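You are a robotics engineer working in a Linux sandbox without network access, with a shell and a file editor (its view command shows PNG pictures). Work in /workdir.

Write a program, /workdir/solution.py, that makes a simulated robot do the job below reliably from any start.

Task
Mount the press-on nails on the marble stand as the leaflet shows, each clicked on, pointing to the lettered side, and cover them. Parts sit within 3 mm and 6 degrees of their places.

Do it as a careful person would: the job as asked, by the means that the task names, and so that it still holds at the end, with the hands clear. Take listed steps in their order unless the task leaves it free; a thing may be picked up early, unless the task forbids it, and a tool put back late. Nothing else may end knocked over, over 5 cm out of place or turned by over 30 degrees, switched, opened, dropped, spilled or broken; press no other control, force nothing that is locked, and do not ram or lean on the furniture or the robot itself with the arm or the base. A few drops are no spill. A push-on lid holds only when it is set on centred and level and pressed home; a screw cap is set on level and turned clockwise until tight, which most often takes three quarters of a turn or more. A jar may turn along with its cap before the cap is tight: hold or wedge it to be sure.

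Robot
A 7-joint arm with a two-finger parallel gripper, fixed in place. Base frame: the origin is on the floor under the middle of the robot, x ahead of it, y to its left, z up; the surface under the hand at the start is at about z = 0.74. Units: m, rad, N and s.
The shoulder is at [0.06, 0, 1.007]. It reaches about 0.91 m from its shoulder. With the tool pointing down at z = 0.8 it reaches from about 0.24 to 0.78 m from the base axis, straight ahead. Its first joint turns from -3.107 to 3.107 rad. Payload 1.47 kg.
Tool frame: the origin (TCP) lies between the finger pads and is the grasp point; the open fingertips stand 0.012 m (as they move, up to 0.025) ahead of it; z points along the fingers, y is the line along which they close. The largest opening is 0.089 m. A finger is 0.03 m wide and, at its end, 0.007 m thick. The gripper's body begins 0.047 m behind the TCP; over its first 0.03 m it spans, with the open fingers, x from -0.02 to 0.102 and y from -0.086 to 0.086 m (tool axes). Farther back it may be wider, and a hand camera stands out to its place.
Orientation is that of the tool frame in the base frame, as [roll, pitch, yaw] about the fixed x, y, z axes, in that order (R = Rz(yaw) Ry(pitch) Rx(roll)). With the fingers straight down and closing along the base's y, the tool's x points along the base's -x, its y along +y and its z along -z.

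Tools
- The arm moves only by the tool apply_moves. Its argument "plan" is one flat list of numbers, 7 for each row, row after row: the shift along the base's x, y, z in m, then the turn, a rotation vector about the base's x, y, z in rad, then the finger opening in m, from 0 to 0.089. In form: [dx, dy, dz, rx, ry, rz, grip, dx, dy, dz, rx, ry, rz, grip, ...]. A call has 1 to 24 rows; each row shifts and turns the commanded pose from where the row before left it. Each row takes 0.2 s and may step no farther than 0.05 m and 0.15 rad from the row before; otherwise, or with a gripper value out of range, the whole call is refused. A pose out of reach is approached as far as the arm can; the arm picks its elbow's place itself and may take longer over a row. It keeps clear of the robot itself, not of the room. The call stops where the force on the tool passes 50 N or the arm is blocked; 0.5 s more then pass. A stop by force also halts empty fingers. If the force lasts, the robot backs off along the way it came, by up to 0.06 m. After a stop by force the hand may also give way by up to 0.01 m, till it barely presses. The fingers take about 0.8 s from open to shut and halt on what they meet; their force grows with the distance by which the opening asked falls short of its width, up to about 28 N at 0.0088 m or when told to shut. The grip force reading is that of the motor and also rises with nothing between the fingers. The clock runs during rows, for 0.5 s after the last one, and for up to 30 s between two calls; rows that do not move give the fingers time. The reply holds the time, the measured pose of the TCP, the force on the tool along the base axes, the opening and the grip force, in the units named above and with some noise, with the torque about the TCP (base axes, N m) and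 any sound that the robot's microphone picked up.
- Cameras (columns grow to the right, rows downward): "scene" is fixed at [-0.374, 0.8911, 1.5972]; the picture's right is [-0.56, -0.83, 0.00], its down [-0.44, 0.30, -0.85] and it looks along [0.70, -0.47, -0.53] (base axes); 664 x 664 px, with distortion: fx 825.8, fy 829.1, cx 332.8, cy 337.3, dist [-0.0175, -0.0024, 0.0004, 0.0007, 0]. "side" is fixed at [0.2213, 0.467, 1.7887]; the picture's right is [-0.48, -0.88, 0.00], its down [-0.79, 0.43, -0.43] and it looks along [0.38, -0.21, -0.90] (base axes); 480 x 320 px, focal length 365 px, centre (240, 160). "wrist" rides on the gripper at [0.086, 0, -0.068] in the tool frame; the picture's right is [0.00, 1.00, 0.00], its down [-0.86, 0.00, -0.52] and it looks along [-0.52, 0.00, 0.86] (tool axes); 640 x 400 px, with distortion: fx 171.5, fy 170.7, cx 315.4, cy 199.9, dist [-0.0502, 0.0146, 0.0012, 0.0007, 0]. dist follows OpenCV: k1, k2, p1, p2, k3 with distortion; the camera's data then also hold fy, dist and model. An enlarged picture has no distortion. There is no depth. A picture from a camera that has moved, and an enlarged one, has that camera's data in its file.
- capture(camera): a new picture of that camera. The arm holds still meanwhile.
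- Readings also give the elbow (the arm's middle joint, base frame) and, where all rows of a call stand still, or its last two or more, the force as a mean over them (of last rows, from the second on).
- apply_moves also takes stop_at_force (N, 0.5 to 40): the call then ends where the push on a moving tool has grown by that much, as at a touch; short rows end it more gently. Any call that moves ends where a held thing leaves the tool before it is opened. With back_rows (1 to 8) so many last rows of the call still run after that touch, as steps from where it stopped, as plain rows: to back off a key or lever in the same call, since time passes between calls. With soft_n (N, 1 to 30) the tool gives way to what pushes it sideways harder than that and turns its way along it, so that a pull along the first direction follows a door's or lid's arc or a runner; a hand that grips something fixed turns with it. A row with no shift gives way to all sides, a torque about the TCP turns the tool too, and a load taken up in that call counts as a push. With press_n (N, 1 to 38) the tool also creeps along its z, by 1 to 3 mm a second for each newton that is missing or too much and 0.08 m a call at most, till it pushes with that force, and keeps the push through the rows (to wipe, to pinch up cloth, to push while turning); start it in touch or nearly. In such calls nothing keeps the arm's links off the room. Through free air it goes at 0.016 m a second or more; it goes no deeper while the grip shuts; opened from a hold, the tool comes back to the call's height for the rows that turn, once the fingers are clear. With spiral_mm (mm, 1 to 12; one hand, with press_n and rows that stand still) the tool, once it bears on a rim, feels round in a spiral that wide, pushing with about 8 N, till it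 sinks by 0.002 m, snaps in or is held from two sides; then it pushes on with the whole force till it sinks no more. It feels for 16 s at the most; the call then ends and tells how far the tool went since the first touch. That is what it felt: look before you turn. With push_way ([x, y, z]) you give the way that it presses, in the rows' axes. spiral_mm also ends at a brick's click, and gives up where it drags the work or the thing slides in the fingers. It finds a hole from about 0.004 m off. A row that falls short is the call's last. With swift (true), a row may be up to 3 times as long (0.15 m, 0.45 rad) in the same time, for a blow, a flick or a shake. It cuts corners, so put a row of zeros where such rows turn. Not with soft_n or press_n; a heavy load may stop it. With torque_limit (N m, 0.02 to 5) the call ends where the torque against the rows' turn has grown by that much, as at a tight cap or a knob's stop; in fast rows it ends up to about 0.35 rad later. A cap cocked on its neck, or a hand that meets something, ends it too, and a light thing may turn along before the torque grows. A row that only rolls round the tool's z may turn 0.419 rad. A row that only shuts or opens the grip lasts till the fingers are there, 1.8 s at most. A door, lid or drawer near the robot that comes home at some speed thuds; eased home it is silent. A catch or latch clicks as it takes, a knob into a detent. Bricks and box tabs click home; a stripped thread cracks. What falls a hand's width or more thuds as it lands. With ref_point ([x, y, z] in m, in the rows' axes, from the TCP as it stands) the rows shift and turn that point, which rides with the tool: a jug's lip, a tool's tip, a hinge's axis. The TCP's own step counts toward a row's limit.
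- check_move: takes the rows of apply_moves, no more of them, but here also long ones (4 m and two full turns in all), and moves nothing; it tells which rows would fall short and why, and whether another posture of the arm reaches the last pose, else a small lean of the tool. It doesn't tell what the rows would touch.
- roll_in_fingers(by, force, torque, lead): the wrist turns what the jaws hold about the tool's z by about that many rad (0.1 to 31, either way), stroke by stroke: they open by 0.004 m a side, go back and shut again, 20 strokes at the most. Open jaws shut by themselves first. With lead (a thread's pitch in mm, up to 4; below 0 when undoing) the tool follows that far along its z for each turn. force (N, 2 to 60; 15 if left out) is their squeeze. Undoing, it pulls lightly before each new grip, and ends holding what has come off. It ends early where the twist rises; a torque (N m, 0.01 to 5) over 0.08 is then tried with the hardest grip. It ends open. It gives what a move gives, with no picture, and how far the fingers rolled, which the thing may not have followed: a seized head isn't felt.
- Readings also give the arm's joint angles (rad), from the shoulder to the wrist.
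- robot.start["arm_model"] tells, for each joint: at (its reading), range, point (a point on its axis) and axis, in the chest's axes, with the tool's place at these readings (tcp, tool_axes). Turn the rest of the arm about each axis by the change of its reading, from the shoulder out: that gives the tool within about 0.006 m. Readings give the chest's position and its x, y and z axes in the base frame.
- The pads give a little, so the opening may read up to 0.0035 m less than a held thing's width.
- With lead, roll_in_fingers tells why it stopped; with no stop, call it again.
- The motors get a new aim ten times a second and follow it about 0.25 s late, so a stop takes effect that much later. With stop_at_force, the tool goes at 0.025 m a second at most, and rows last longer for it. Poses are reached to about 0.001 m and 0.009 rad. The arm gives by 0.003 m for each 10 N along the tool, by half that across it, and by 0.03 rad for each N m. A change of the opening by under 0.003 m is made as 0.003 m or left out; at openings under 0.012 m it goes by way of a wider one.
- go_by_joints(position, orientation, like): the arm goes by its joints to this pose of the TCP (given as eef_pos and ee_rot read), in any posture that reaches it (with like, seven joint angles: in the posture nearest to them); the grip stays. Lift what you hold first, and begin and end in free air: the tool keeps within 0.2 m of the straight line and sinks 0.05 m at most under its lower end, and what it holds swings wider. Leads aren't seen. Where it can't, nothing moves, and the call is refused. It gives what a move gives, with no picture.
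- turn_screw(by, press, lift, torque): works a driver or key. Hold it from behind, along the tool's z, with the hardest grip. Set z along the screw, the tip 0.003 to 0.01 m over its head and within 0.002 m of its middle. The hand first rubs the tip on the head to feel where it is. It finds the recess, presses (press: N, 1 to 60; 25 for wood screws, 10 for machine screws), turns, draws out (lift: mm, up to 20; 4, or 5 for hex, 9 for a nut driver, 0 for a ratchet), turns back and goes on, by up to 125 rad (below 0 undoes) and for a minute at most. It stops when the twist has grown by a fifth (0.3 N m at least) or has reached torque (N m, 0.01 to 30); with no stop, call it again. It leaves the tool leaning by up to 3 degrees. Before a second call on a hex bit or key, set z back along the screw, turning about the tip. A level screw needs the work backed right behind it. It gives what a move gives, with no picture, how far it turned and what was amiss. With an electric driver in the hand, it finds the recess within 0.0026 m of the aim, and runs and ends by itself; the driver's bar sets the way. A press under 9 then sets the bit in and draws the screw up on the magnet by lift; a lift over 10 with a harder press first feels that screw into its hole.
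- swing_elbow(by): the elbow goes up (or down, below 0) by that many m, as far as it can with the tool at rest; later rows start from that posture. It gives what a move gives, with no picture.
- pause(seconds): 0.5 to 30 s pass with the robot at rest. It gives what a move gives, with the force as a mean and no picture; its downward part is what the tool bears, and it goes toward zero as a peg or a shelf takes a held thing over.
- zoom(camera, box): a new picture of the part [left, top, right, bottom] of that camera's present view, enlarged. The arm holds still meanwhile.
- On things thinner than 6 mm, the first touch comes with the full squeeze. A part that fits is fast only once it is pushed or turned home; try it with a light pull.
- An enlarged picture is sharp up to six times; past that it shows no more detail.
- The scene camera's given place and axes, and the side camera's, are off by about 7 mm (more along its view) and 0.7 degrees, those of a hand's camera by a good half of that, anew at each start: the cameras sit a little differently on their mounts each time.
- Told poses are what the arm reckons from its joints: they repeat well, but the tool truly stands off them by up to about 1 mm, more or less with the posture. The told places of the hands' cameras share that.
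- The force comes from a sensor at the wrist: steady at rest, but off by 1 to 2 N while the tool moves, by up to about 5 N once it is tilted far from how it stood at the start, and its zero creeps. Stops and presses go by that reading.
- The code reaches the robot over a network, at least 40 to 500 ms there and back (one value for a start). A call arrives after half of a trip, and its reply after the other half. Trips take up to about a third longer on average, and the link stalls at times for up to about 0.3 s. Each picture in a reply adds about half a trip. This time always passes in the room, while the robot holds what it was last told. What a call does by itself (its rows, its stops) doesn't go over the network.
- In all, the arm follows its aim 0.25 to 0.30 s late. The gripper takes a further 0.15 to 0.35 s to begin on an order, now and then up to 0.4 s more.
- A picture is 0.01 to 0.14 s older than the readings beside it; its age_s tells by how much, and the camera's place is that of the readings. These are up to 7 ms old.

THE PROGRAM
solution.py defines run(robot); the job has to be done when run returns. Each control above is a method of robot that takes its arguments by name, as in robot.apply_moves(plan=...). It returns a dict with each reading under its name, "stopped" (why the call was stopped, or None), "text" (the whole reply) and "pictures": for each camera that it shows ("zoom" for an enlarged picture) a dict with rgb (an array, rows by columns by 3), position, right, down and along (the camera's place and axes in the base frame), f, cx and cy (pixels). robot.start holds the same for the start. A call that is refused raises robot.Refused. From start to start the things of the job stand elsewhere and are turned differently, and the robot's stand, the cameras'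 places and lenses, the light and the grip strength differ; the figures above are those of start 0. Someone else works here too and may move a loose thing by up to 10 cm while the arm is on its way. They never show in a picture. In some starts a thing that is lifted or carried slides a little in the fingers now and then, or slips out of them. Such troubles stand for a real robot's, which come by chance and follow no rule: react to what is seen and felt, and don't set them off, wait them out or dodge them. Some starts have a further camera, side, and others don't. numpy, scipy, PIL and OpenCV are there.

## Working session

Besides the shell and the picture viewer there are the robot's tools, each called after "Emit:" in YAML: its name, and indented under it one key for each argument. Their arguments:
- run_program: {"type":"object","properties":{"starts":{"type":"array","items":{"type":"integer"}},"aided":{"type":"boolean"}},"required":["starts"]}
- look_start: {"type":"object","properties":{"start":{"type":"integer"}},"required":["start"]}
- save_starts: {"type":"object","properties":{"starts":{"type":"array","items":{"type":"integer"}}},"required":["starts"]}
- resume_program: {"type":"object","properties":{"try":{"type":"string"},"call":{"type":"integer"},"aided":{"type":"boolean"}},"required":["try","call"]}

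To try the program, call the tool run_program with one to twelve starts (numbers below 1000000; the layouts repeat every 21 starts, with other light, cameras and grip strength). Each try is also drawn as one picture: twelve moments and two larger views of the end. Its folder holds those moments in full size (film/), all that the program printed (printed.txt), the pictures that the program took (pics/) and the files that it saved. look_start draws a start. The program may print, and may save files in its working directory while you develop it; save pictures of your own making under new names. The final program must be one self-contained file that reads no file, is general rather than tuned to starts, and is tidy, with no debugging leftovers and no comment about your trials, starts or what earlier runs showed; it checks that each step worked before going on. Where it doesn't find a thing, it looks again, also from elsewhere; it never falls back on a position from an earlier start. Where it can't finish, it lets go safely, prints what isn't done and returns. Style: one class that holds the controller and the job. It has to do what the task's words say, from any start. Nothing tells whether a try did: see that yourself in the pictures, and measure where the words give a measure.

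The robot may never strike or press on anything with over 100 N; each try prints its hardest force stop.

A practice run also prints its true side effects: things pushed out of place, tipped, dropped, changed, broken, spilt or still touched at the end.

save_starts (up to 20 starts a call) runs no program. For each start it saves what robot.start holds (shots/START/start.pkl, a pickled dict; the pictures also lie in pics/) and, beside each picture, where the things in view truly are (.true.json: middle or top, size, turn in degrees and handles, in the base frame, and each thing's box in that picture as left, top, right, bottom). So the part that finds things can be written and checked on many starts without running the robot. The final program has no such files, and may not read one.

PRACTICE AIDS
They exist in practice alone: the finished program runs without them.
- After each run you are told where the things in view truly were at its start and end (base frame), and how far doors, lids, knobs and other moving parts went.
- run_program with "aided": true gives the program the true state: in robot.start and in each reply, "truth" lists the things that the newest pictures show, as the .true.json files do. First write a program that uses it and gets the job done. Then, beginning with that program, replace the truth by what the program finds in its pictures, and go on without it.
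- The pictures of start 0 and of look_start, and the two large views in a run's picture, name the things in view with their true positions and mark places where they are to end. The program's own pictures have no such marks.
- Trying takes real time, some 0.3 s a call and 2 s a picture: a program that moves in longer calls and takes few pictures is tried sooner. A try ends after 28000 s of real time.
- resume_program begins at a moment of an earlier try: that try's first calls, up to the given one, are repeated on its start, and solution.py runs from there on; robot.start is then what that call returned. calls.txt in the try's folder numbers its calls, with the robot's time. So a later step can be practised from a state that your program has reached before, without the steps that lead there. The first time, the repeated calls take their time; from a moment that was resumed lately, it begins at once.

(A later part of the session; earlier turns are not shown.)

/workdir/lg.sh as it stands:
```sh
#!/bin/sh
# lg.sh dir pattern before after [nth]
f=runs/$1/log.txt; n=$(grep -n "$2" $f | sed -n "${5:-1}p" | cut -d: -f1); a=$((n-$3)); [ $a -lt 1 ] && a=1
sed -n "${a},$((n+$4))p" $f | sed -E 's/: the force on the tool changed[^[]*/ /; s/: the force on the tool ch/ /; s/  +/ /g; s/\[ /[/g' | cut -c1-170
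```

Emit:
run_program:
  starts: [33,34,35,36,37,38,39,40,42,43,44,45]
  aided: true

```text
start 33: the program ran to its end; ended at 1385 s after 1155 calls; force stops 0; side effects: none; picture: runs/024_start33/film.png
truly, at the start (base frame, m): marble nail stand middle [0.545, 0.068, 0.753], turned -85.0 degrees; nail tip holder middle [0.529, 0.426, 0.771], turned 59.0 degrees; nail tip holder middle [0.723, 0.306, 0.763], turned 126.0 degrees; nail tip holder middle [0.54, 0.355, 0.771], turned -90.0 degrees; nail tip holder middle [0.65, 0.33, 0.763], turned -31.0 degrees; nail tip holder middle [0.665, 0.504, 0.763], turned -44.0 degrees; clear dust cover middle [0.64, 0.055, 0.782], turned -90.0 degrees; red press-on nail middle [0.702, -0.326, 0.748], turned -59.0 degrees; pink press-on nail middle [0.633, -0.184, 0.748], turned 98.0 degrees; white press-on nail middle [0.661, -0.403, 0.748], turned -178.0 degrees; purple press-on nail middle [0.538, -0.245, 0.756], turned -90.0 degrees; blue press-on nail middle [0.559, -0.149, 0.754], turned -81.0 degrees; nail tip board middle [0.55, -0.245, 0.747], turned -90.0 degrees; nail display leaflet middle [0.811, 0.03, 0.873], turned -98.0 degrees
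truly, at the end (base frame, m): marble nail stand middle [0.545, 0.068, 0.753], turned -85.0 degrees; nail tip holder middle [0.548, 0.024, 0.783], turned 4.0 degrees; nail tip holder middle [0.54, 0.111, 0.783], turned -68.0 degrees; nail tip holder middle [0.553, -0.02, 0.783], turned -161.0 degrees; nail tip holder middle [0.545, 0.068, 0.783], turned -67.0 degrees; nail tip holder middle [0.536, 0.156, 0.783], turned 133.0 degrees; clear dust cover middle [0.545, 0.068, 0.802], turned -85.0 degrees; red press-on nail middle [0.534, 0.156, 0.807], turned -85.0 degrees; pink press-on nail middle [0.538, 0.111, 0.807], turned -84.0 degrees; white press-on nail middle [0.542, 0.068, 0.807], turned -84.0 degrees; purple press-on nail middle [0.546, 0.024, 0.807], turned -85.0 degrees; blue press-on nail middle [0.551, -0.02, 0.807], turned -83.0 degrees; nail display leaflet middle [0.811, 0.03, 0.873], turned -98.0 degrees; tip holder board middle [0.55, 0.355, 0.744], turned -90.0 degrees; nail tip board middle [0.55, -0.245, 0.747], turned -90.0 degrees
Setback: the pink nail was not gripped well.
The nails are mounted and covered.
t 1385 calls 1148 pics 141 cpu 75

start 34: the program ran to its end; ended at 1488 s after 1247 calls; force stops 0; side effects: none; picture: runs/024_start34/film.png
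truly, at the start (base frame, m): marble nail stand middle [0.52, 0.002, 0.753], turned -91.0 degrees; nail tip holder middle [0.691, 0.51, 0.763], turned 132.0 degrees; nail tip holder middle [0.654, 0.229, 0.763], turned 47.0 degrees; nail tip holder middle [0.53, 0.288, 0.771], turned -83.0 degrees; nail tip holder middle [0.56, 0.154, 0.771], turned 77.0 degrees; nail tip holder middle [0.625, 0.476, 0.763], turned 105.0 degrees; clear dust cover middle [0.623, 0.007, 0.782], turned -93.0 degrees; red press-on nail middle [0.724, -0.221, 0.748], turned 120.0 degrees; pink press-on nail middle [0.448, -0.085, 0.748], turned 38.0 degrees; white press-on nail middle [0.634, -0.375, 0.748], turned 56.0 degrees; purple press-on nail middle [0.538, -0.295, 0.756], turned -90.0 degrees; blue press-on nail middle [0.467, -0.252, 0.746], turned 77.0 degrees; tip holder board middle [0.54, 0.289, 0.744], turned -83.0 degrees
truly, at the end (base frame, m): marble nail stand middle [0.52, 0.002, 0.753], turned -91.0 degrees; nail tip holder middle [0.521, 0.09, 0.783], turned 73.0 degrees; nail tip holder middle [0.519, 0.003, 0.783], turned 15.0 degrees; nail tip holder middle [0.519, -0.042, 0.783], turned -130.0 degrees; nail tip holder middle [0.517, -0.085, 0.783], turned 0.0 degrees; nail tip holder middle [0.521, 0.046, 0.783], turned -97.0 degrees; clear dust cover middle [0.52, 0.003, 0.802], turned -91.0 degrees; red press-on nail middle [0.519, 0.09, 0.807], turned -91.0 degrees; pink press-on nail middle [0.518, 0.046, 0.807], turned -90.0 degrees; white press-on nail middle [0.517, 0.003, 0.807], turned -93.0 degrees; purple press-on nail middle [0.517, -0.042, 0.807], turned -92.0 degrees; blue press-on nail middle [0.515, -0.085, 0.807], turned -91.0 degrees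; nail display leaflet middle [0.804, 0.042, 0.873], turned -96.0 degrees; tip holder board middle [0.54, 0.289, 0.744], turned -83.0 degrees; nail tip board middle [0.55, -0.295, 0.747], turned -90.0 degrees
truly, parts that move: noodle press thickness dial turns from 0 (shut) to 100 (open) degrees: 0 at the start, 0 to 0 on the way, 0 at the end
Setback: the purple nail does not go in.
Setback: the red nail is no longer where it was.
The nails are mounted and covered.
t 1488 calls 1239 pics 150 cpu 71

start 35: the program ran to its end; ended at 1296 s after 1040 calls; force stops 0; side effects: none; picture: runs/024_start35/film.png
truly, at the start (base frame, m): marble nail stand middle [0.521, 0.013, 0.753], turned -83.0 degrees; nail tip holder middle [0.575, 0.209, 0.771], turned 150.0 degrees; nail tip holder middle [0.357, 0.189, 0.763], turned -163.0 degrees; nail tip holder middle [0.54, 0.305, 0.771], turned -90.0 degrees; nail tip holder middle [0.614, 0.535, 0.763], turned -77.0 degrees; nail tip holder middle [0.634, 0.231, 0.763], turned -99.0 degrees; clear dust cover middle [0.644, -0.002, 0.782], turned -99.0 degrees; red press-on nail middle [0.74, -0.304, 0.748], turned -59.0 degrees; pink press-on nail middle [0.568, -0.337, 0.754], turned -73.0 degrees; white press-on nail middle [0.671, -0.289, 0.748], turned -79.0 degrees; purple press-on nail middle [0.538, -0.295, 0.756], turned -90.0 degrees; blue press-on nail middle [0.483, -0.184, 0.746], turned -74.0 degrees; nail tip board middle [0.55, -0.295, 0.747], turned -90.0 degrees
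truly, at the end (base frame, m): marble nail stand middle [0.521, 0.014, 0.753], turned -83.0 degrees; nail tip holder middle [0.525, -0.03, 0.783], turned 111.0 degrees; nail tip holder middle [0.532, -0.073, 0.783], turned 40.0 degrees; nail tip holder middle [0.521, 0.014, 0.783], turned -127.0 degrees; nail tip holder middle [0.511, 0.101, 0.783], turned 177.0 degrees; nail tip holder middle [0.516, 0.058, 0.783], turned -122.0 degrees; clear dust cover middle [0.522, 0.013, 0.802], turned -83.0 degrees; red press-on nail middle [0.509, 0.101, 0.807], turned -84.0 degrees; pink press-on nail middle [0.514, 0.057, 0.807], turned -81.0 degrees; white press-on nail middle [0.518, 0.014, 0.807], turned -84.0 degrees; purple press-on nail middle [0.523, -0.03, 0.807], turned -84.0 degrees; blue press-on nail middle [0.529, -0.073, 0.807], turned -86.0 degrees; nail display leaflet middle [0.844, 0.035, 0.873], turned -78.0 degrees; tip holder board middle [0.55, 0.305, 0.744], turned -90.0 degrees; nail tip board middle [0.55, -0.295, 0.747], turned -90.0 degrees
The nails are mounted and covered.
t 1296 calls 1035 pics 131 cpu 59

start 36: the program ran to its end; ended at 1036 s after 911 calls; force stops 0; side effects: none; picture: runs/024_start36/film.png
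truly, at the start (base frame, m): marble nail stand middle [0.54, 0.019, 0.753], turned -91.0 degrees; nail tip holder middle [0.38, 0.286, 0.763], turned -110.0 degrees; nail tip holder middle [0.679, 0.194, 0.763], turned -123.0 degrees; nail tip holder middle [0.561, 0.303, 0.771], turned -89.0 degrees; nail tip holder middle [0.661, 0.434, 0.763], turned -147.0 degrees; nail tip holder middle [0.545, 0.39, 0.771], turned 88.0 degrees; clear dust cover middle [0.642, 0.01, 0.782], turned -99.0 degrees; red press-on nail middle [0.663, -0.531, 0.748], turned -89.0 degrees; pink press-on nail middle [0.616, -0.207, 0.748], turned 28.0 degrees; white press-on nail middle [0.701, -0.284, 0.748], turned -82.0 degrees; purple press-on nail middle [0.538, -0.295, 0.756], turned -90.0 degrees; blue press-on nail middle [0.551, -0.141, 0.747], turned 122.0 degrees; tip holder board middle [0.571, 0.303, 0.744], turned -89.0 degrees
truly, at the end (base frame, m): marble nail stand middle [0.54, 0.019, 0.753], turned -91.0 degrees; nail tip holder middle [0.538, -0.069, 0.783], turned 170.0 degrees; nail tip holder middle [0.541, 0.063, 0.783], turned -154.0 degrees; nail tip holder middle [0.539, -0.025, 0.783], turned -134.0 degrees; nail tip holder middle [0.541, 0.107, 0.783], turned 33.0 degrees; nail tip holder middle [0.539, 0.019, 0.783], turned 43.0 degrees; clear dust cover middle [0.642, 0.01, 0.782], turned -99.0 degrees; red press-on nail middle [0.538, 0.108, 0.808], turned -99.0 degrees; pink press-on nail middle [0.616, -0.207, 0.748], turned 28.0 degrees; white press-on nail middle [0.537, 0.019, 0.807], turned -91.0 degrees; purple press-on nail middle [0.537, -0.025, 0.807], turned -91.0 degrees; blue press-on nail middle [0.551, -0.141, 0.747], turned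 122.0 degrees; tip holder board middle [0.571, 0.303, 0.744], turned -89.0 degrees; nail display leaflet middle [0.835, 0.006, 0.873], turned -99.0 degrees; nail tip board middle [0.55, -0.295, 0.747], turned -90.0 degrees
truly, parts that move: noodle press thickness dial turns from 0 (shut) to 100 (open) degrees: 0 at the start, 0 to 0 on the way, 0 at the end
Setback: the red nail does not sit at its place.
Setback: the red nail does not sit at its place.
Setback: the red nail does not sit at its place.
Setback: the red nail does not sit at its place.
Setback: the red nail does not sit at its place.
Setback: the red nail does not sit at its place.
Setback: the red nail does not sit at its place.
Setback: the red nail does not sit at its place.
Setback: the red nail does not sit at its place.
Not done: the red nail is not mounted; the pink nail is not mounted; the blue nail is not mounted; the cover is not on.
t 1036 calls 906 pics 125 cpu 48

start 37: the program ran to its end; ended at 1720 s after 1339 calls; force stops 0; side effects: none; picture: runs/024_start37/film.png
truly, at the start (base frame, m): marble nail stand middle [0.544, 0.009, 0.753], turned -89.0 degrees; nail tip holder middle [0.485, 0.174, 0.763], turned -84.0 degrees; nail tip holder middle [0.711, 0.286, 0.763], turned 73.0 degrees; nail tip holder middle [0.563, 0.309, 0.771], turned -91.0 degrees; nail tip holder middle [0.374, 0.35, 0.763], turned -20.0 degrees; nail tip holder middle [0.676, 0.236, 0.763], turned -85.0 degrees; clear dust cover middle [0.654, 0.007, 0.782], turned -95.0 degrees; red press-on nail middle [0.66, -0.3, 0.748], turned -105.0 degrees; pink press-on nail middle [0.45, 0.048, 0.748], turned 117.0 degrees; white press-on nail middle [0.752, -0.288, 0.748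], turned 159.0 degrees; purple press-on nail middle [0.538, -0.295, 0.756], turned -90.0 degrees; blue press-on nail middle [0.384, -0.06, 0.746], turned 158.0 degrees; tip holder board middle [0.573, 0.309, 0.744], turned -91.0 degrees
truly, at the end (base frame, m): marble nail stand middle [0.521, -0.02, 0.753], turned -90.0 degrees; nail tip holder middle [0.485, 0.174, 0.763], turned -84.0 degrees; nail tip holder middle [0.711, 0.286, 0.763], turned 73.0 degrees; nail tip holder middle [0.563, 0.309, 0.771], turned -91.0 degrees; nail tip holder middle [0.374, 0.35, 0.763], turned -20.0 degrees; nail tip holder middle [0.676, 0.236, 0.763], turned -85.0 degrees; clear dust cover middle [0.654, 0.007, 0.782], turned -95.0 degrees; red press-on nail middle [0.66, -0.3, 0.748], turned -105.0 degrees; pink press-on nail middle [0.45, 0.048, 0.748], turned 117.0 degrees; white press-on nail middle [0.752, -0.288, 0.748], turned 159.0 degrees; purple press-on nail middle [0.538, -0.295, 0.756], turned -90.0 degrees; blue press-on nail middle [0.384, -0.06, 0.746], turned 158.0 degrees; tip holder board middle [0.573, 0.309, 0.744], turned -91.0 degrees; nail display leaflet middle [0.84, -0.028, 0.873], turned -96.0 degrees; noodle press thickness dial middle [1.098, 0.34, 0.89], turned to 0.0 degrees (shut 0.0, open 100.0)
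truly, parts that move: noodle press thickness dial turns from 0 (shut) to 100 (open) degrees: 0 at the start, 0 to 0 on the way, 0 at the end
Setback: the stand was not seen clearly.
Setback: not found: holder, red, white, purple, blue.
Setback: not found: holder, blue.
Setback: not found: holder.
Setback: not found: holder.
Setback: the holder is no longer where it was.
Setback: the holder is no longer where it was.
Setback: the holder is no longer where it was.
Setback: the holder is no longer where it was.
Setback: the holder is no longer where it was.
Setback: the holder is no longer where it was.
Setback: the holder is no longer where it was.
Setback: the holder is no longer where it was.
Setback: the holder is no longer where it was.
Not done: 5 holders are not in their holes; the red nail is not mounted; the pink nail is not mounted; the white nail is not mounted; the purple nail is not mounted; the blue nail is not mounted; the cover is not on.
t 1720 calls 1317 pics 304 cpu 306

start 38: the program ran to its end; ended at 1862 s after 1453 calls; force stops 0; side effects: none; picture: runs/024_start38/film.png
truly, at the start (base frame, m): marble nail stand middle [0.551, 0.149, 0.753], turned -92.0 degrees; nail tip holder middle [0.472, 0.345, 0.763], turned -106.0 degrees; nail tip holder middle [0.732, 0.455, 0.763], turned 103.0 degrees; nail tip holder middle [0.54, 0.455, 0.771], turned -90.0 degrees; nail tip holder middle [0.409, 0.483, 0.763], turned -165.0 degrees; nail tip holder middle [0.636, 0.381, 0.749], turned -77.0 degrees; clear dust cover middle [0.652, 0.155, 0.782], turned -91.0 degrees; red press-on nail middle [0.644, -0.206, 0.748], turned 169.0 degrees; pink press-on nail middle [0.454, 0.143, 0.748], turned -31.0 degrees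; white press-on nail middle [0.645, -0.291, 0.748], turned 102.0 degrees; purple press-on nail middle [0.538, -0.145, 0.756], turned -90.0 degrees; blue press-on nail middle [0.611, -0.109, 0.75], turned 5.0 degrees; tip holder board middle [0.55, 0.455, 0.744], turned -90.0 degrees
truly, at the end (base frame, m): marble nail stand middle [0.551, 0.149, 0.753], turned -92.0 degrees; nail tip holder middle [0.548, 0.061, 0.783], turned -4.0 degrees; nail tip holder middle [0.553, 0.193, 0.783], turned -106.0 degrees; nail tip holder middle [0.551, 0.149, 0.783], turned -92.0 degrees; nail tip holder middle [0.55, 0.106, 0.783], turned -145.0 degrees; nail tip holder middle [0.555, 0.238, 0.783], turned 97.0 degrees; clear dust cover middle [0.552, 0.15, 0.802], turned -92.0 degrees; red press-on nail middle [0.553, 0.238, 0.807], turned -95.0 degrees; pink press-on nail middle [0.551, 0.193, 0.807], turned -93.0 degrees; white press-on nail middle [0.548, 0.149, 0.807], turned -93.0 degrees; purple press-on nail middle [0.547, 0.106, 0.807], turned -92.0 degrees; blue press-on nail middle [0.546, 0.061, 0.807], turned -94.0 degrees; nail display leaflet middle [0.832, 0.118, 0.873], turned -84.0 degrees; nail tip board middle [0.55, -0.145, 0.747], turned -90.0 degrees; tip holder board middle [0.55, 0.455, 0.744], turned -90.0 degrees
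truly, parts that move: noodle press thickness dial turns from 0 (shut) to 100 (open) degrees: 0 at the start, 0 to 0 on the way, 0 at the end
Setback: the purple nail slipped out of the fingers.
Setback: the purple nail slipped out of the fingers.
Setback: the cover is no longer where it was.
The nails are mounted and covered.
t 1862 calls 1448 pics 176 cpu 104

start 39: the program ran to its end; ended at 1178 s after 979 calls; force stops 0; side effects: none; picture: runs/024_start39/film.png
truly, at the start (base frame, m): marble nail stand middle [0.531, 0.158, 0.753], turned -96.0 degrees; nail tip holder middle [0.686, 0.348, 0.763], turned 65.0 degrees; nail tip holder middle [0.774, 0.434, 0.763], turned 150.0 degrees; nail tip holder middle [0.535, 0.455, 0.771], turned -88.0 degrees; nail tip holder middle [0.433, 0.477, 0.763], turned -10.0 degrees; nail tip holder middle [0.574, 0.374, 0.771], turned -13.0 degrees; clear dust cover middle [0.657, 0.162, 0.782], turned -99.0 degrees; red press-on nail middle [0.653, -0.01, 0.748], turned -161.0 degrees; pink press-on nail middle [0.372, 0.047, 0.748], turned -173.0 degrees; white press-on nail middle [0.716, -0.231, 0.748], turned -84.0 degrees; purple press-on nail middle [0.538, -0.145, 0.756], turned -90.0 degrees; blue press-on nail middle [0.427, 0.143, 0.746], turned -12.0 degrees; tip holder board middle [0.545, 0.455, 0.744], turned -88.0 degrees
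truly, at the end (base frame, m): marble nail stand middle [0.531, 0.158, 0.753], turned -96.0 degrees; nail tip holder middle [0.536, 0.202, 0.783], turned 75.0 degrees; nail tip holder middle [0.54, 0.246, 0.783], turned 130.0 degrees; nail tip holder middle [0.531, 0.159, 0.783], turned -125.0 degrees; nail tip holder middle [0.523, 0.071, 0.783], turned 88.0 degrees; nail tip holder middle [0.527, 0.115, 0.783], turned -2.0 degrees; clear dust cover middle [0.532, 0.158, 0.802], turned -95.0 degrees; red press-on nail middle [0.537, 0.247, 0.807], turned -95.0 degrees; pink press-on nail middle [0.533, 0.202, 0.807], turned -96.0 degrees; white press-on nail middle [0.529, 0.159, 0.807], turned -95.0 degrees; purple press-on nail middle [0.524, 0.115, 0.807], turned -95.0 degrees; blue press-on nail middle [0.521, 0.071, 0.807], turned -96.0 degrees; nail display leaflet middle [0.826, 0.151, 0.873], turned -93.0 degrees; tip holder board middle [0.545, 0.455, 0.744], turned -88.0 degrees; nail tip board middle [0.55, -0.145, 0.747], turned -90.0 degrees
truly, parts that move: noodle press thickness dial turns from 0 (shut) to 100 (open) degrees: 0 at the start, 0 to 0 on the way, 0 at the end
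The nails are mounted and covered.
t 1178 calls 978 pics 127 cpu 57

start 40: the program ran to its end; ended at 2127 s after 1727 calls; force stops 0; side effects: none; picture: runs/024_start40/film.png
truly, at the start (base frame, m): marble nail stand middle [0.53, -0.047, 0.753], turned -87.0 degrees; nail tip holder middle [0.687, 0.265, 0.763], turned -22.0 degrees; nail tip holder middle [0.648, 0.186, 0.763], turned -117.0 degrees; nail tip holder middle [0.54, 0.255, 0.771], turned -90.0 degrees; nail tip holder middle [0.591, 0.366, 0.771], turned -96.0 degrees; nail tip holder middle [0.361, 0.181, 0.763], turned -12.0 degrees; clear dust cover middle [0.651, -0.054, 0.782], turned -84.0 degrees; red press-on nail middle [0.774, -0.328, 0.748], turned 104.0 degrees; pink press-on nail middle [0.594, -0.329, 0.754], turned 79.0 degrees; white press-on nail middle [0.687, -0.29, 0.748], turned 179.0 degrees; purple press-on nail middle [0.538, -0.345, 0.756], turned -90.0 degrees; blue press-on nail middle [0.429, -0.094, 0.746], turned 84.0 degrees
truly, at the end (base frame, m): marble nail stand middle [0.53, -0.047, 0.753], turned -87.0 degrees; nail tip holder middle [0.526, 0.04, 0.783], turned -55.0 degrees; nail tip holder middle [0.53, -0.048, 0.783], turned -158.0 degrees; nail tip holder middle [0.407, -0.08, 0.75], turned -175.0 degrees; nail tip holder middle [0.529, -0.004, 0.783], turned -139.0 degrees; nail tip holder middle [0.535, -0.135, 0.783], turned -38.0 degrees; clear dust cover middle [0.651, -0.054, 0.782], turned -84.0 degrees; red press-on nail middle [0.523, 0.04, 0.807], turned -88.0 degrees; pink press-on nail middle [0.526, -0.004, 0.807], turned -87.0 degrees; white press-on nail middle [0.528, -0.048, 0.807], turned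 -86.0 degrees; purple press-on nail middle [0.408, -0.104, 0.749], turned 161.0 degrees; blue press-on nail middle [0.397, -0.104, 0.748], turned 99.0 degrees; tip holder board middle [0.55, 0.255, 0.744], turned -90.0 degrees; nail display leaflet middle [0.836, -0.018, 0.873], turned -81.0 degrees; nail tip board middle [0.55, -0.345, 0.747], turned -90.0 degrees
truly, parts that move: noodle press thickness dial turns from 0 (shut) to 100 (open) degrees: 0 at the start, 0 to 0 on the way, 0 at the end
Setback: the blue nail does not sit at its place.
Setback: the pink nail slipped out of the fingers.
Setback: the blue nail was in the way of the fingers.
Setback: the pink nail is no longer where it was.
Setback: the blue nail was in the way of the fingers.
Setback: the blue nail was in the way of the fingers.
Setback: not found: blue.
Setback: not found: blue.
Setback: not found: blue.
Setback: not found: blue.
A view is left out: the arm was held up on its way.
Setback: not found: blue.
Setback: not found: blue.
Setback: not found: blue.
Setback: not found: blue.
Setback: not found: blue.
Not done: the blue nail is not mounted; the cover is not on.
t 2127 calls 1706 pics 251 cpu 137

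start 42: the program ran to its end; ended at 1288 s after 1044 calls; force stops 0; side effects: none; picture: runs/024_start42/film.png
truly, at the start (base frame, m): marble nail stand middle [0.512, 0.156, 0.753], turned -86.0 degrees; nail tip holder middle [0.464, 0.522, 0.749], turned 89.0 degrees; nail tip holder middle [0.477, 0.578, 0.763], turned 12.0 degrees; nail tip holder middle [0.54, 0.455, 0.771], turned -90.0 degrees; nail tip holder middle [0.596, 0.674, 0.763], turned -117.0 degrees; nail tip holder middle [0.471, 0.437, 0.749], turned -94.0 degrees; clear dust cover middle [0.628, 0.17, 0.782], turned -95.0 degrees; red press-on nail middle [0.583, -0.226, 0.756], turned -26.0 degrees; pink press-on nail middle [0.587, -0.152, 0.754], turned -87.0 degrees; white press-on nail middle [0.716, -0.173, 0.748], turned -109.0 degrees; purple press-on nail middle [0.538, -0.145, 0.756], turned -90.0 degrees; blue press-on nail middle [0.428, -0.076, 0.746], turned 125.0 degrees; nail tip board middle [0.55, -0.145, 0.747], turned -90.0 degrees
truly, at the end (base frame, m): marble nail stand middle [0.512, 0.156, 0.753], turned -86.0 degrees; nail tip holder middle [0.506, 0.244, 0.783], turned 174.0 degrees; nail tip holder middle [0.515, 0.113, 0.783], turned 1.0 degrees; nail tip holder middle [0.519, 0.069, 0.783], turned -70.0 degrees; nail tip holder middle [0.512, 0.156, 0.783], turned 7.0 degrees; nail tip holder middle [0.509, 0.2, 0.783], turned -28.0 degrees; clear dust cover middle [0.513, 0.156, 0.802], turned -86.0 degrees; red press-on nail middle [0.503, 0.244, 0.807], turned -85.0 degrees; pink press-on nail middle [0.507, 0.2, 0.807], turned -86.0 degrees; white press-on nail middle [0.509, 0.156, 0.807], turned -85.0 degrees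; purple press-on nail middle [0.513, 0.112, 0.807], turned -85.0 degrees; blue press-on nail middle [0.517, 0.069, 0.807], turned -84.0 degrees; nail display leaflet middle [0.817, 0.191, 0.873], turned -83.0 degrees; tip holder board middle [0.55, 0.455, 0.744], turned -90.0 degrees; nail tip board middle [0.55, -0.145, 0.747], turned -90.0 degrees
The nails are mounted and covered.
t 1288 calls 1041 pics 130 cpu 56

start 43: the program ran to its end; ended at 1475 s after 1229 calls; force stops 0; side effects: none; picture: runs/024_start43/film.png
truly, at the start (base frame, m): marble nail stand middle [0.552, 0.1, 0.753], turned -89.0 degrees; nail tip holder middle [0.46, 0.28, 0.763], turned 23.0 degrees; nail tip holder middle [0.483, 0.502, 0.749], turned -91.0 degrees; nail tip holder middle [0.553, 0.385, 0.771], turned -94.0 degrees; nail tip holder middle [0.732, 0.351, 0.763], turned -154.0 degrees; nail tip holder middle [0.477, 0.375, 0.749], turned -83.0 degrees; clear dust cover middle [0.64, 0.105, 0.782], turned -90.0 degrees; red press-on nail middle [0.599, -0.331, 0.756], turned -73.0 degrees; pink press-on nail middle [0.441, 0.094, 0.748], turned 116.0 degrees; white press-on nail middle [0.608, -0.277, 0.756], turned 176.0 degrees; purple press-on nail middle [0.554, -0.215, 0.756], turned -91.0 degrees; blue press-on nail middle [0.585, -0.176, 0.754], turned 13.0 degrees; nail tip board middle [0.566, -0.215, 0.747], turned -91.0 degrees
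truly, at the end (base frame, m): marble nail stand middle [0.515, 0.064, 0.753], turned -89.0 degrees; nail tip holder middle [0.517, -0.024, 0.783], turned 66.0 degrees; nail tip holder middle [0.514, 0.152, 0.783], turned -102.0 degrees; nail tip holder middle [0.517, 0.019, 0.783], turned -78.0 degrees; nail tip holder middle [0.515, 0.064, 0.783], turned -54.0 degrees; nail tip holder middle [0.514, 0.108, 0.783], turned -122.0 degrees; clear dust cover middle [0.516, 0.064, 0.802], turned -89.0 degrees; red press-on nail middle [0.511, 0.152, 0.807], turned -89.0 degrees; pink press-on nail middle [0.512, 0.108, 0.807], turned -88.0 degrees; white press-on nail middle [0.513, 0.064, 0.807], turned -90.0 degrees; purple press-on nail middle [0.514, 0.019, 0.807], turned -87.0 degrees; blue press-on nail middle [0.515, -0.024, 0.807], turned -88.0 degrees; nail display leaflet middle [0.838, 0.092, 0.873], turned -97.0 degrees; nail tip board middle [0.566, -0.215, 0.747], turned -91.0 degrees; tip holder board middle [0.563, 0.384, 0.744], turned -94.0 degrees
truly, parts that move: noodle press thickness dial turns from 0 (shut) to 100 (open) degrees: 0 at the start, 0 to 0 on the way, 0 at the end
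Setback: the stand was not seen clearly.
Setback: the pink nail slipped out of the fingers.
The nails are mounted and covered.
t 1475 calls 1223 pics 161 cpu 72

start 44: the program ran to its end; ended at 2050 s after 1369 calls; force stops 0; side effects: none; picture: runs/024_start44/film.png
truly, at the start (base frame, m): marble nail stand middle [0.535, -0.011, 0.753], turned -86.0 degrees; nail tip holder middle [0.543, 0.24, 0.771], turned 101.0 degrees; nail tip holder middle [0.653, 0.208, 0.763], turned 3.0 degrees; nail tip holder middle [0.519, 0.283, 0.771], turned -90.0 degrees; nail tip holder middle [0.745, 0.258, 0.763], turned 96.0 degrees; nail tip holder middle [0.62, 0.435, 0.763], turned -67.0 degrees; clear dust cover middle [0.642, -0.001, 0.782], turned -92.0 degrees; red press-on nail middle [0.767, -0.256, 0.748], turned 135.0 degrees; pink press-on nail middle [0.454, -0.118, 0.748], turned -8.0 degrees; white press-on nail middle [0.576, -0.413, 0.756], turned -144.0 degrees; purple press-on nail middle [0.545, -0.295, 0.756], turned -92.0 degrees; blue press-on nail middle [0.533, -0.227, 0.754], turned -140.0 degrees; nail tip board middle [0.557, -0.295, 0.747], turned -92.0 degrees; nail display leaflet middle [0.813, 0.002, 0.873], turned -82.0 degrees
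truly, at the end (base frame, m): marble nail stand middle [0.535, -0.011, 0.753], turned -85.0 degrees; nail tip holder middle [0.538, -0.055, 0.783], turned 61.0 degrees; nail tip holder middle [0.535, -0.012, 0.783], turned -37.0 degrees; nail tip holder middle [0.541, -0.099, 0.783], turned -163.0 degrees; nail tip holder middle [0.531, 0.033, 0.783], turned -107.0 degrees; nail tip holder middle [0.395, 0.102, 0.749], turned -71.0 degrees; clear dust cover middle [0.643, -0.002, 0.782], turned -92.0 degrees; red press-on nail middle [0.767, -0.256, 0.748], turned 135.0 degrees; pink press-on nail middle [0.454, -0.118, 0.748], turned -8.0 degrees; white press-on nail middle [0.576, -0.413, 0.756], turned -144.0 degrees; purple press-on nail middle [0.545, -0.295, 0.756], turned -92.0 degrees; blue press-on nail middle [0.533, -0.227, 0.754], turned -140.0 degrees; tip holder board middle [0.529, 0.283, 0.744], turned -90.0 degrees
truly, parts that move: noodle press thickness dial turns from 0 (shut) to 100 (open) degrees: 0 at the start, 0 to 0 on the way, 0 at the end
Setback: the holder slipped out of the fingers.
Setback: the holder slipped out of the fingers.
Setback: the holder was in the way of the fingers.
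Setback: the holder was in the way of the fingers.
Setback: the holder was in the way of the fingers.
Not done: 1 holders are not in their holes; the red nail is not mounted; the pink nail is not mounted; the white nail is not mounted; the purple nail is not mounted; the blue nail is not mounted; the cover is not on.
t 2050 calls 1367 pics 155 cpu 97

start 45: the program ran to its end; ended at 1547 s after 1142 calls; force stops 0; side effects: none; picture: runs/024_start45/film.png
truly, at the start (base frame, m): marble nail stand middle [0.517, 0.16, 0.753], turned -100.0 degrees; nail tip holder middle [0.481, 0.571, 0.749], turned 86.0 degrees; nail tip holder middle [0.592, 0.589, 0.771], turned 154.0 degrees; nail tip holder middle [0.563, 0.484, 0.771], turned -84.0 degrees; nail tip holder middle [0.761, 0.409, 0.763], turned -118.0 degrees; nail tip holder middle [0.411, 0.475, 0.763], turned -38.0 degrees; clear dust cover middle [0.656, 0.149, 0.782], turned -104.0 degrees; red press-on nail middle [0.589, -0.226, 0.756], turned 17.0 degrees; pink press-on nail middle [0.61, -0.009, 0.746], turned 56.0 degrees; white press-on nail middle [0.65, -0.362, 0.748], turned 54.0 degrees; purple press-on nail middle [0.538, -0.145, 0.756], turned -90.0 degrees; blue press-on nail middle [0.416, 0.014, 0.746], turned 0.0 degrees
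truly, at the end (base frame, m): marble nail stand middle [0.517, 0.16, 0.753], turned -100.0 degrees; nail tip holder middle [0.532, 0.247, 0.783], turned 173.0 degrees; nail tip holder middle [0.517, 0.16, 0.783], turned -119.0 degrees; nail tip holder middle [0.51, 0.117, 0.783], turned -83.0 degrees; nail tip holder middle [0.525, 0.203, 0.783], turned -124.0 degrees; nail tip holder middle [0.503, 0.074, 0.783], turned -65.0 degrees; clear dust cover middle [0.518, 0.16, 0.802], turned -100.0 degrees; red press-on nail middle [0.53, 0.248, 0.807], turned -100.0 degrees; pink press-on nail middle [0.523, 0.203, 0.807], turned -96.0 degrees; white press-on nail middle [0.515, 0.161, 0.807], turned -100.0 degrees; purple press-on nail middle [0.508, 0.118, 0.807], turned -100.0 degrees; blue press-on nail middle [0.501, 0.074, 0.807], turned -96.0 degrees; nail display leaflet middle [0.835, 0.156, 0.873], turned -92.0 degrees; nail tip board middle [0.55, -0.145, 0.747], turned -90.0 degrees; tip holder board middle [0.573, 0.485, 0.744], turned -84.0 degrees
truly, parts that move: noodle press thickness dial turns from 0 (shut) to 100 (open) degrees: 0 at the start, 0 to 0 on the way, 0 at the end
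Setback: not found: white.
The nails are mounted and covered.
t 1547 calls 1138 pics 144 cpu 66
```

```bash
cd /workdir && ./lg.sh 024_start36 "SETBACK the red nail does not sit" 42 32 | grep -v "reach\|! None" | cut -c1-150
```

```text
 902.2 #766 refit v97 <red [538.9 107.9 811.3] rpy[0.1 2.6 178.3] s0.53> d [-0.14 0.38 0.01] [-0.1 -2.4 -0.9]
 902.2 #766 hold [-1.56 0.84 27.8 ] w15.5 <red [538.9 107.9 811.3] rpy[0.1 2.6 178.3] s0.86>
 902.2 #766 refit v97 <holder [540.9 107.7 760.3] rpy[0. 0. -90.7] s0.56> d [1.92 0.16 0. ] [0. 0. 0.]
 902.2 #766 -> <red [540.9 107.7 798.3] rpy[0. 0. 179.3] s0.00> cpu 0.2
 914.3 #776 feel_down 20.0 True [0.3 -0.5 -2.2] [-0.2 -0.1 0.6]
 914.3 #776 hold [-1.52 0.84 27.49] w15.5 <red [542.7 107.4 806.3] rpy[0.1 0.1 179.5] s0.86>
 917.0 #779 line_up -2
 917.0 #780 refit v98 <red [540.7 107.3 811. ] rpy[0.1 1. 179.3] s0.57> d [-0.19 -0.27 0.03] [0.1 -0.9 0.2]
 917.0 #780 hold [-1.33 0.57 27.49] w15.5 <red [540.7 107.3 811. ] rpy[0.1 1. 179.3] s0.86>
 917.0 #780 refit v98 <holder [540.8 107.6 760.3] rpy[0. 0. -90.7] s0.58> d [-0.11 -0.08 0. ] [0. 0. 0.]
 917.0 #780 -> <red [540.8 107.6 798.3] rpy[0. 0. 179.3] s0.00> cpu 0.2
 932.3 #792 feel_down 20.0 True [0.1 -0.5 -7.4] [0.7 -0.6 0.3]
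 932.3 #792 press
 934.4 #794 bear [0. 0.4 -0.3] [0.3 -1.1 3.4 -0.16 -0.04 0.01]
 935.4 #795 bear [-0.9 -0.2 -0.7] [0.6 -0.3 6.9 -0.09 -0.13 0.01]
 936.4 #796 bear [0.3 0.1 -0.7] [-0.4 -1.6 11.3 -0.13 -0.06 0.01]
 937.4 #797 bear [-0.3 0. -1.3] [0.5 -1.2 13.7 -0.08 -0.06 0. ]
 938.4 #798 bear [-0.4 -0.1 -1.8] [0.4 -0.3 17.4 -0.13 -0.1 0.02]
 939.4 #799 bear [-0.7 0.2 -2. ] [0.5 -0.2 20.6 -0.14 -0.09 0.01]
 940.4 #800 bear [0. 0.9 -2.5] [-0.5 0. 25. -0.06 -0.05 0. ]
 941.4 #801 bear [-0.7 0.7 -3.8] [0.3 0.3 26.1 -0.12 -0.07 0.02]
 942.4 #802 bear [-0.7 0.4 -3.8] [-0.1 0. 16.3 -0.03 -0.05 0.01]
 943.4 #803 bear [-0.1 0.9 -2.7] [-0.8 -0.3 9.3 -0.05 -0.09 0. ]
 944.4 #804 bear [0.1 0.3 -2.1] [-0.2 0.2 0.8 -0.03 -0.02 0. ]
 944.4 #804 -> False cpu 0.0
 944.4 #804 release 0.004
 947.8 #807 confirm <red [539.6 106.9 798.5] rpy[0.3 0.7 179.2] s0.86 seat-2>
 947.8 #808 recognise [v99] <red [539.6 108. 798.3] rpy[0.3 0.7 170.8] s0.84> d [-1.13 0.45 0. ] dyaw -8.4
 947.8 #808 refit v99 <red [539.6 108. 798.3] rpy[0.3 0.7 170.8] s0.83> d [-1.15 0.44 0. ] [0. 0. -8.4]
 947.8 #808 push_home <red [539.6 108. 798.3] rpy[0.3 0.7 170.8] s0.86 seat-2>
 954.1 #815 fit stand [v100] s0.73 d [-3.33 -0.88 2.36] [0. 0. 0.09]
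 954.1 #815 confirm <red [537.5 105.8 798.3] rpy[0.3 0.7 170.9] s0.86 seat-2>
 954.1 #816 recognise [v101] <red [539.1 108.2 798.3] rpy[0.3 0.7 171.2] s0.80> d [0.46 2.8 0. ] dyaw 0.3
 954.1 #816 refit v101 <red [539.1 108.2 798.3] rpy[0.3 0.7 171.2] s0.81> d [0.48 2.8 0. ] [-0. -0. 0.4]
 954.1 #816 SETBACK the red nail does not sit at its place
 954.1 #816 SETBACK the red nail does not sit at its place
 954.1 #816 let_go
 954.1 #816 search
 954.1 #816 check_seats
 959.1 #821 seats best 0.8129496402877698
 959.1 #821 push_home <red [539.1 108.5 798.3] rpy[0. 0. 170.8] s0.81 seat-2>
 964.0 #826 fit stand [v103] s0.71 d [-1.38 1.34 2.48] [0. 0. -0.03]
 964.0 #826 confirm <red [539.2 108.4 798.3] rpy[0. 0. 170.7] s0.81 seat-2>
 964.0 #827 recognise [v104] <red [538.9 108.4 798.3] rpy[0. 0. 171.1] s0.66> d [0.19 3.07 0. ] dyaw 0.4
 964.0 #827 refit v104 <red [538.9 108.4 798.3] rpy[0. 0. 171.] s0.71> d [0.18 3.06 0. ] [0. 0. 0.3]
 964.0 #827 SETBACK the red nail does not sit at its place
 964.0 #827 SETBACK the red nail does not sit at its place
 964.0 #827 let_go
 964.0 #827 search
 964.0 #827 check_seats
 969.0 #832 seats best 0.8273381294964028
 969.0 #832 push_home <red [539. 108.4 798.3] rpy[0. 0. 170.8] s0.83 seat-2>
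 973.9 #837 fit stand [v106] s0.68 d [-1.2 1.36 2.71] [0. 0. 0.01]
 973.9 #837 confirm <red [539.3 108.2 798.3] rpy[0. 0. 170.8] s0.83 seat-2>
 973.9 #838 recognise [v107] <red [539.2 108.2 798.3] rpy[0. 0. 171.] s0.74> d [0.18 3.01 0. ] dyaw 0.1
 973.9 #838 refit v107 <red [539.1 108.2 798.3] rpy[0. 0. 171.1] s0.73> d [0.16 3.03 0. ] [0. 0. 0.3]
 973.9 #838 SETBACK the red nail does not sit at its place
 973.9 #838 SETBACK the red nail does not sit at its place
 973.9 #838 let_go
 973.9 #838 search
 973.9 #838 check_seats
 978.8 #843 seats best 0.7272727272727273
 978.8 #843 push_home <red [539.2 108.5 798.3] rpy[0. 0. 171.] s0.73 seat-2>
 983.7 #848 fit stand [v109] s0.74 d [-1.5 1.58 2.26] [0. 0. -0.01]
 983.7 #848 confirm <red [539. 108.9 798.3] rpy[0. 0. 171.] s0.73 seat-2>
 983.7 #849 recognise [v110] <red [539. 108.3 798.3] rpy[0. 0. 171.2] s0.76> d [0.22 2.83 0. ] dyaw 0.1
 983.7 #849 refit v110 <red [539. 108.3 798.3] rpy[0. 0. 171.1] s0.76> d [0.23 2.83 0. ] [0. 0. 0.1]
```

```bash
cd /workdir && ./lg.sh 024_start37 "survey" 0 75 | grep -v "reach\|inspect\|note\|->" | cut -c1-170
```

```text
 0.0 #0 survey
 32.8 #33 fit board [v1 v2 v3 ..] s0.54 d [1.84 0.72 0. ] [0. 0. -0.44]
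 32.8 #33 fit board [v1 v2 v3 ..] s0.66 d [0.45 -1.55 0. ] [0. 0. 1.58]
 32.8 #33 fit leaflet [v1 v2 v3 ..] s0.88 d [-1.59 -0.35 0. ] [0. 0. -0.63]
 32.8 #33 fit marble [v1 v2 v3 ..] s0.46 d [0.94 -0.87 0. ] [0. 0. -1.]
 32.8 #33 fit stand [v1 v2 v3 ..] s0.98 d [3.62 0.79 0. ] [0. 0. -0.61] mount [0.79 0.1 0.72 -0.33 -0.06 0.52]
 32.8 #33 calibrate
 52.7 #43 ! None row 17: F changed by as much as was as [544.6 -19.5 791. ] [0. 0.2 0.3] w0.0
 55.0 #45 ! None row 3: F changed by as much as was ask [544.5 -19.9 791. ] [-0.1 -0.1 0.6] w0.0
 56.0 #46 feel_down 26.0 True [0. 0.7 -14.2] [-0.2 0.2 0.3]
 97.0 #81 refit v9 <stand [553.8 -8.2 743.6] rpy[0. 0. -90.8] s0.57> d [9.23 -10.09 4.06] [0. 0. -1.2]
 97.0 #81 refit v10 <stand [563.7 3.3 731.2] rpy[0. 0. -90.8] s0.88> d [19.19 1.41 -8.38] [0. 0. -1.2]
 97.0 #81 refit v11 <stand [548.2 -2.2 752.9] rpy[0. 0. -90.7] s0.60> d [3.65 -4.1 13.32] [0. 0. -1.1]
 97.0 #81 refit v12 <stand [542.2 -4. 728.1] rpy[0. 0. -91.3] s0.65> d [-2.36 -5.91 -11.47] [0. 0. -1.7]
 97.0 #81 refit v13 <stand [540.7 -6.7 734.7] rpy[0. 0. -91.3] s0.65> d [-3.81 -8.57 -4.82] [0. 0. -1.7]
 97.0 #81 refit v14 <stand [543.3 1.2 722.5] rpy[0. 0. -91.3] s0.61> d [-1.26 -0.73 -17.02] [0. 0. -1.6]
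 97.0 #81 refit v15 <stand [552.6 1.1 743.6] rpy[0. 0. -91.] s0.57> d [8.02 -0.86 4.04] [0. 0. -1.4]
 97.0 #81 refit v16 <stand [537.9 2.9 730. ] rpy[0. 0. -91.2] s0.57> d [-6.61 0.97 -9.55] [0. 0. -1.6]
 97.0 #81 fit stand [v9 v10 v11 ..] s0.40 d [6.87 -12.46 0. ] [0. 0. -7.66] mount [-5.82 -0.64 -2.45 -2.15 -2.11 5.97]
 97.0 #81 SETBACK the stand was not seen clearly
 97.0 #81 SETBACK the stand was not seen clearly
 97.0 #81 SETBACK the stand was not seen clearly
 97.0 #81 let_go
 97.0 #81 search
 97.0 #81 survey
 129.4 #110 REFUSED go_by_joints it found no way there; nothing [-1.02 -0.74 1.02 2.12 0.59 1.54 2.58] [-0.79 -0.72 1.12 2.04 0.61 1.54 2.59] [0.42 0.13 1.03] [0.37 0.26 
 133.8 #113 fit board [v17 v18 v19 ..] s0.13 d [0.52 1.15 0. ] [0. 0. 0.23]
 133.8 #113 fit board [v17 v18 v19 ..] s0.15 d [0.27 2.84 0. ] [0. 0. -0.68]
 133.8 #113 fit leaflet [v17 v18 v19 ..] s0.27 d [-2.51 -0.08 0. ] [0. 0. 0.13]
 133.8 #113 fit marble [v17 v18 v19 ..] s0.38 d [0.59 -0.95 0. ] [0. 0. -1.47]
 133.8 #113 fit stand [v17 v18 v19 ..] s0.74 d [2.06 1.29 0. ] [0. 0. -0.05] mount [-7.78 -0.55 6.14 -2.46 -2.18 6.1 ]
 133.8 #113 calibrate
 158.0 #127 ! None row 16: F changed by as much as was as [529.7 -66.9 791. ] [-0.1 0.2 0.4] w0.0
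 160.1 #129 ! None row 2: F changed by as much as was ask [529.8 -66.9 791. ] [-0.2 0.3 0.1] w0.0
 161.2 #130 feel_down 26.0 True [-0.3 0. -13.4] [0. 0.1 -0.2]
 208.1 #167 refit v25 <stand [526.5 -47. 741. ] rpy[0. 0. -97.4] s0.86> d [-6.2 -1.37 1.39] [0. 0. 0.1]
 208.1 #167 refit v26 <stand [549. -54. 730.8] rpy[0. 0. -96.5] s0.83> d [16.31 -8.36 -8.72] [0. 0. 1.]
 208.1 #167 refit v27 <stand [529.4 -51. 729.5] rpy[0. 0. -96.5] s0.64> d [-3.22 -5.31 -10.04] [0. 0. 1.1]
 208.1 #167 refit v28 <stand [540.9 -42.6 737.6] rpy[0. 0. -98.2] s0.82> d [8.2 3.09 -2. ] [0. 0. -0.6]
 208.1 #167 refit v29 <stand [541.8 -40.5 737.8] rpy[0. 0. -97.4] s0.85> d [9.17 5.18 -1.78] [0. 0. 0.1]
 208.1 #167 refit v30 <stand [535.4 -40.8 742.3] rpy[0. 0. -97.5] s0.94> d [2.77 4.83 2.72] [0. 0. 0.1]
 208.1 #167 refit v31 <stand [520.2 -35.4 738.9] rpy[0. 0. -97.4] s0.86> d [-12.49 10.3 -0.65] [0. 0. 0.1]
 208.1 #167 refit v32 <stand [533. -38.3 739. ] rpy[0. 0. -97.4] s0.77> d [0.35 7.35 -0.51] [0. 0. 0.1]
 208.1 #167 fit stand [v25 v26 v27 ..] s0.83 d [10.83 7.93 0. ] [0. 0. 5.58] mount [-9.12 18.86 13.48 -0.45 -0.34 1.26]
 208.1 #167 refit v24 <fingertips [529.6 -66.3 876.6] rpy[179.9 -0.2 172.5] s0.00> d [0. 0. 0.] [0. 0. 0.]
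 208.1 #167 fit board [v17 v18 v19 ..] s0.29 d [-0.01 0.05 0. ] [0. 0. 1.69]
 208.1 #167 fit board [v17 v18 v19 ..] s0.44 d [0.37 -0.25 0. ] [0. 0. 0.11]
 208.1 #167 fit leaflet [v17 v18 v19 ..] s0.47 d [-1.3 -1.48 0. ] [0. 0. -0.68]
 219.6 #174 recognise [v33 v34] <cover [676.6 1.5 739.1] rpy[1.1 2.4 -5.2] s0.59> d [-1.56 -0.83 2.45] 
 219.6 #174 recognise [v33 v34] <cover [676.5 1.5 739.1] rpy[2.4 -1.1 85.3] s0.63> d [-1.57 -0.82 2.48] 
 219.6 #175 face_cover v35 <cover [678.8 -0.1 739. ] rpy[0. 0. 83.8] s0.59> w0.93 d [-0.8 0.09 0. ] [0. 0. 89.]
 229.3 #183 recognise [v36 v37] <holder [399.8 363. 738.7] rpy[2.8 -1.6 -4.9] s0.48> d [-0.27 -0. 0.53] 
 229.3 #183 recognise [v36 v37] <holder [398.8 361.8 738.2] rpy[0. -0.5 124. ] s0.46> d [-0.44 -0.33 0.08] 
 237.6 #189 recognise [v38 v39] <holder [374.9 379.5 738.5] rpy[2.3 1.7 3.9] s0.51> d [-0.75 1.08 -1.13] 
 237.6 #189 recognise [v38 v39] <holder [375.6 378.3 738.3] rpy[-0.4 -0.5 -144.8] s0.55> d [-0.46 0.75 -1.31] 
 246.0 #195 recognise [v40 v41] <holder [348.8 365.8 739.8] rpy[-0.9 2.6 -5.3] s0.55> d [-2.63 0.79 0.95] 
 246.0 #195 recognise [v40 v41] <holder [347.6 365.7 739.2] rpy[17.5 1.4 77.3] s0.33> d [1.73 -0.52 -0.62] 
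 265.2 #212 recognise [v45 v46] <holder [737.1 287.8 744.3] rpy[1. -0.7 -4.5] s0.54> d [-0.22 -0.18 -0.18] 
 265.2 #212 recognise [v45 v46] <holder [737. 287.8 744.3] rpy[-0.8 -0.6 108.9] s0.55> d [-0.27 -0.19 -0.2 ] 
 292.3 #234 recognise [v50 v51] <holder [710.4 254.8 738.9] rpy[-0.7 -0. 0.2] s0.52> d [-2. 0.54 0.78] 
 292.3 #234 recognise [v50 v51] <holder [710.6 255.7 738.9] rpy[-0. -0.8 60.1] s0.45> d [-1.98 0.86 0.8 ] 
```

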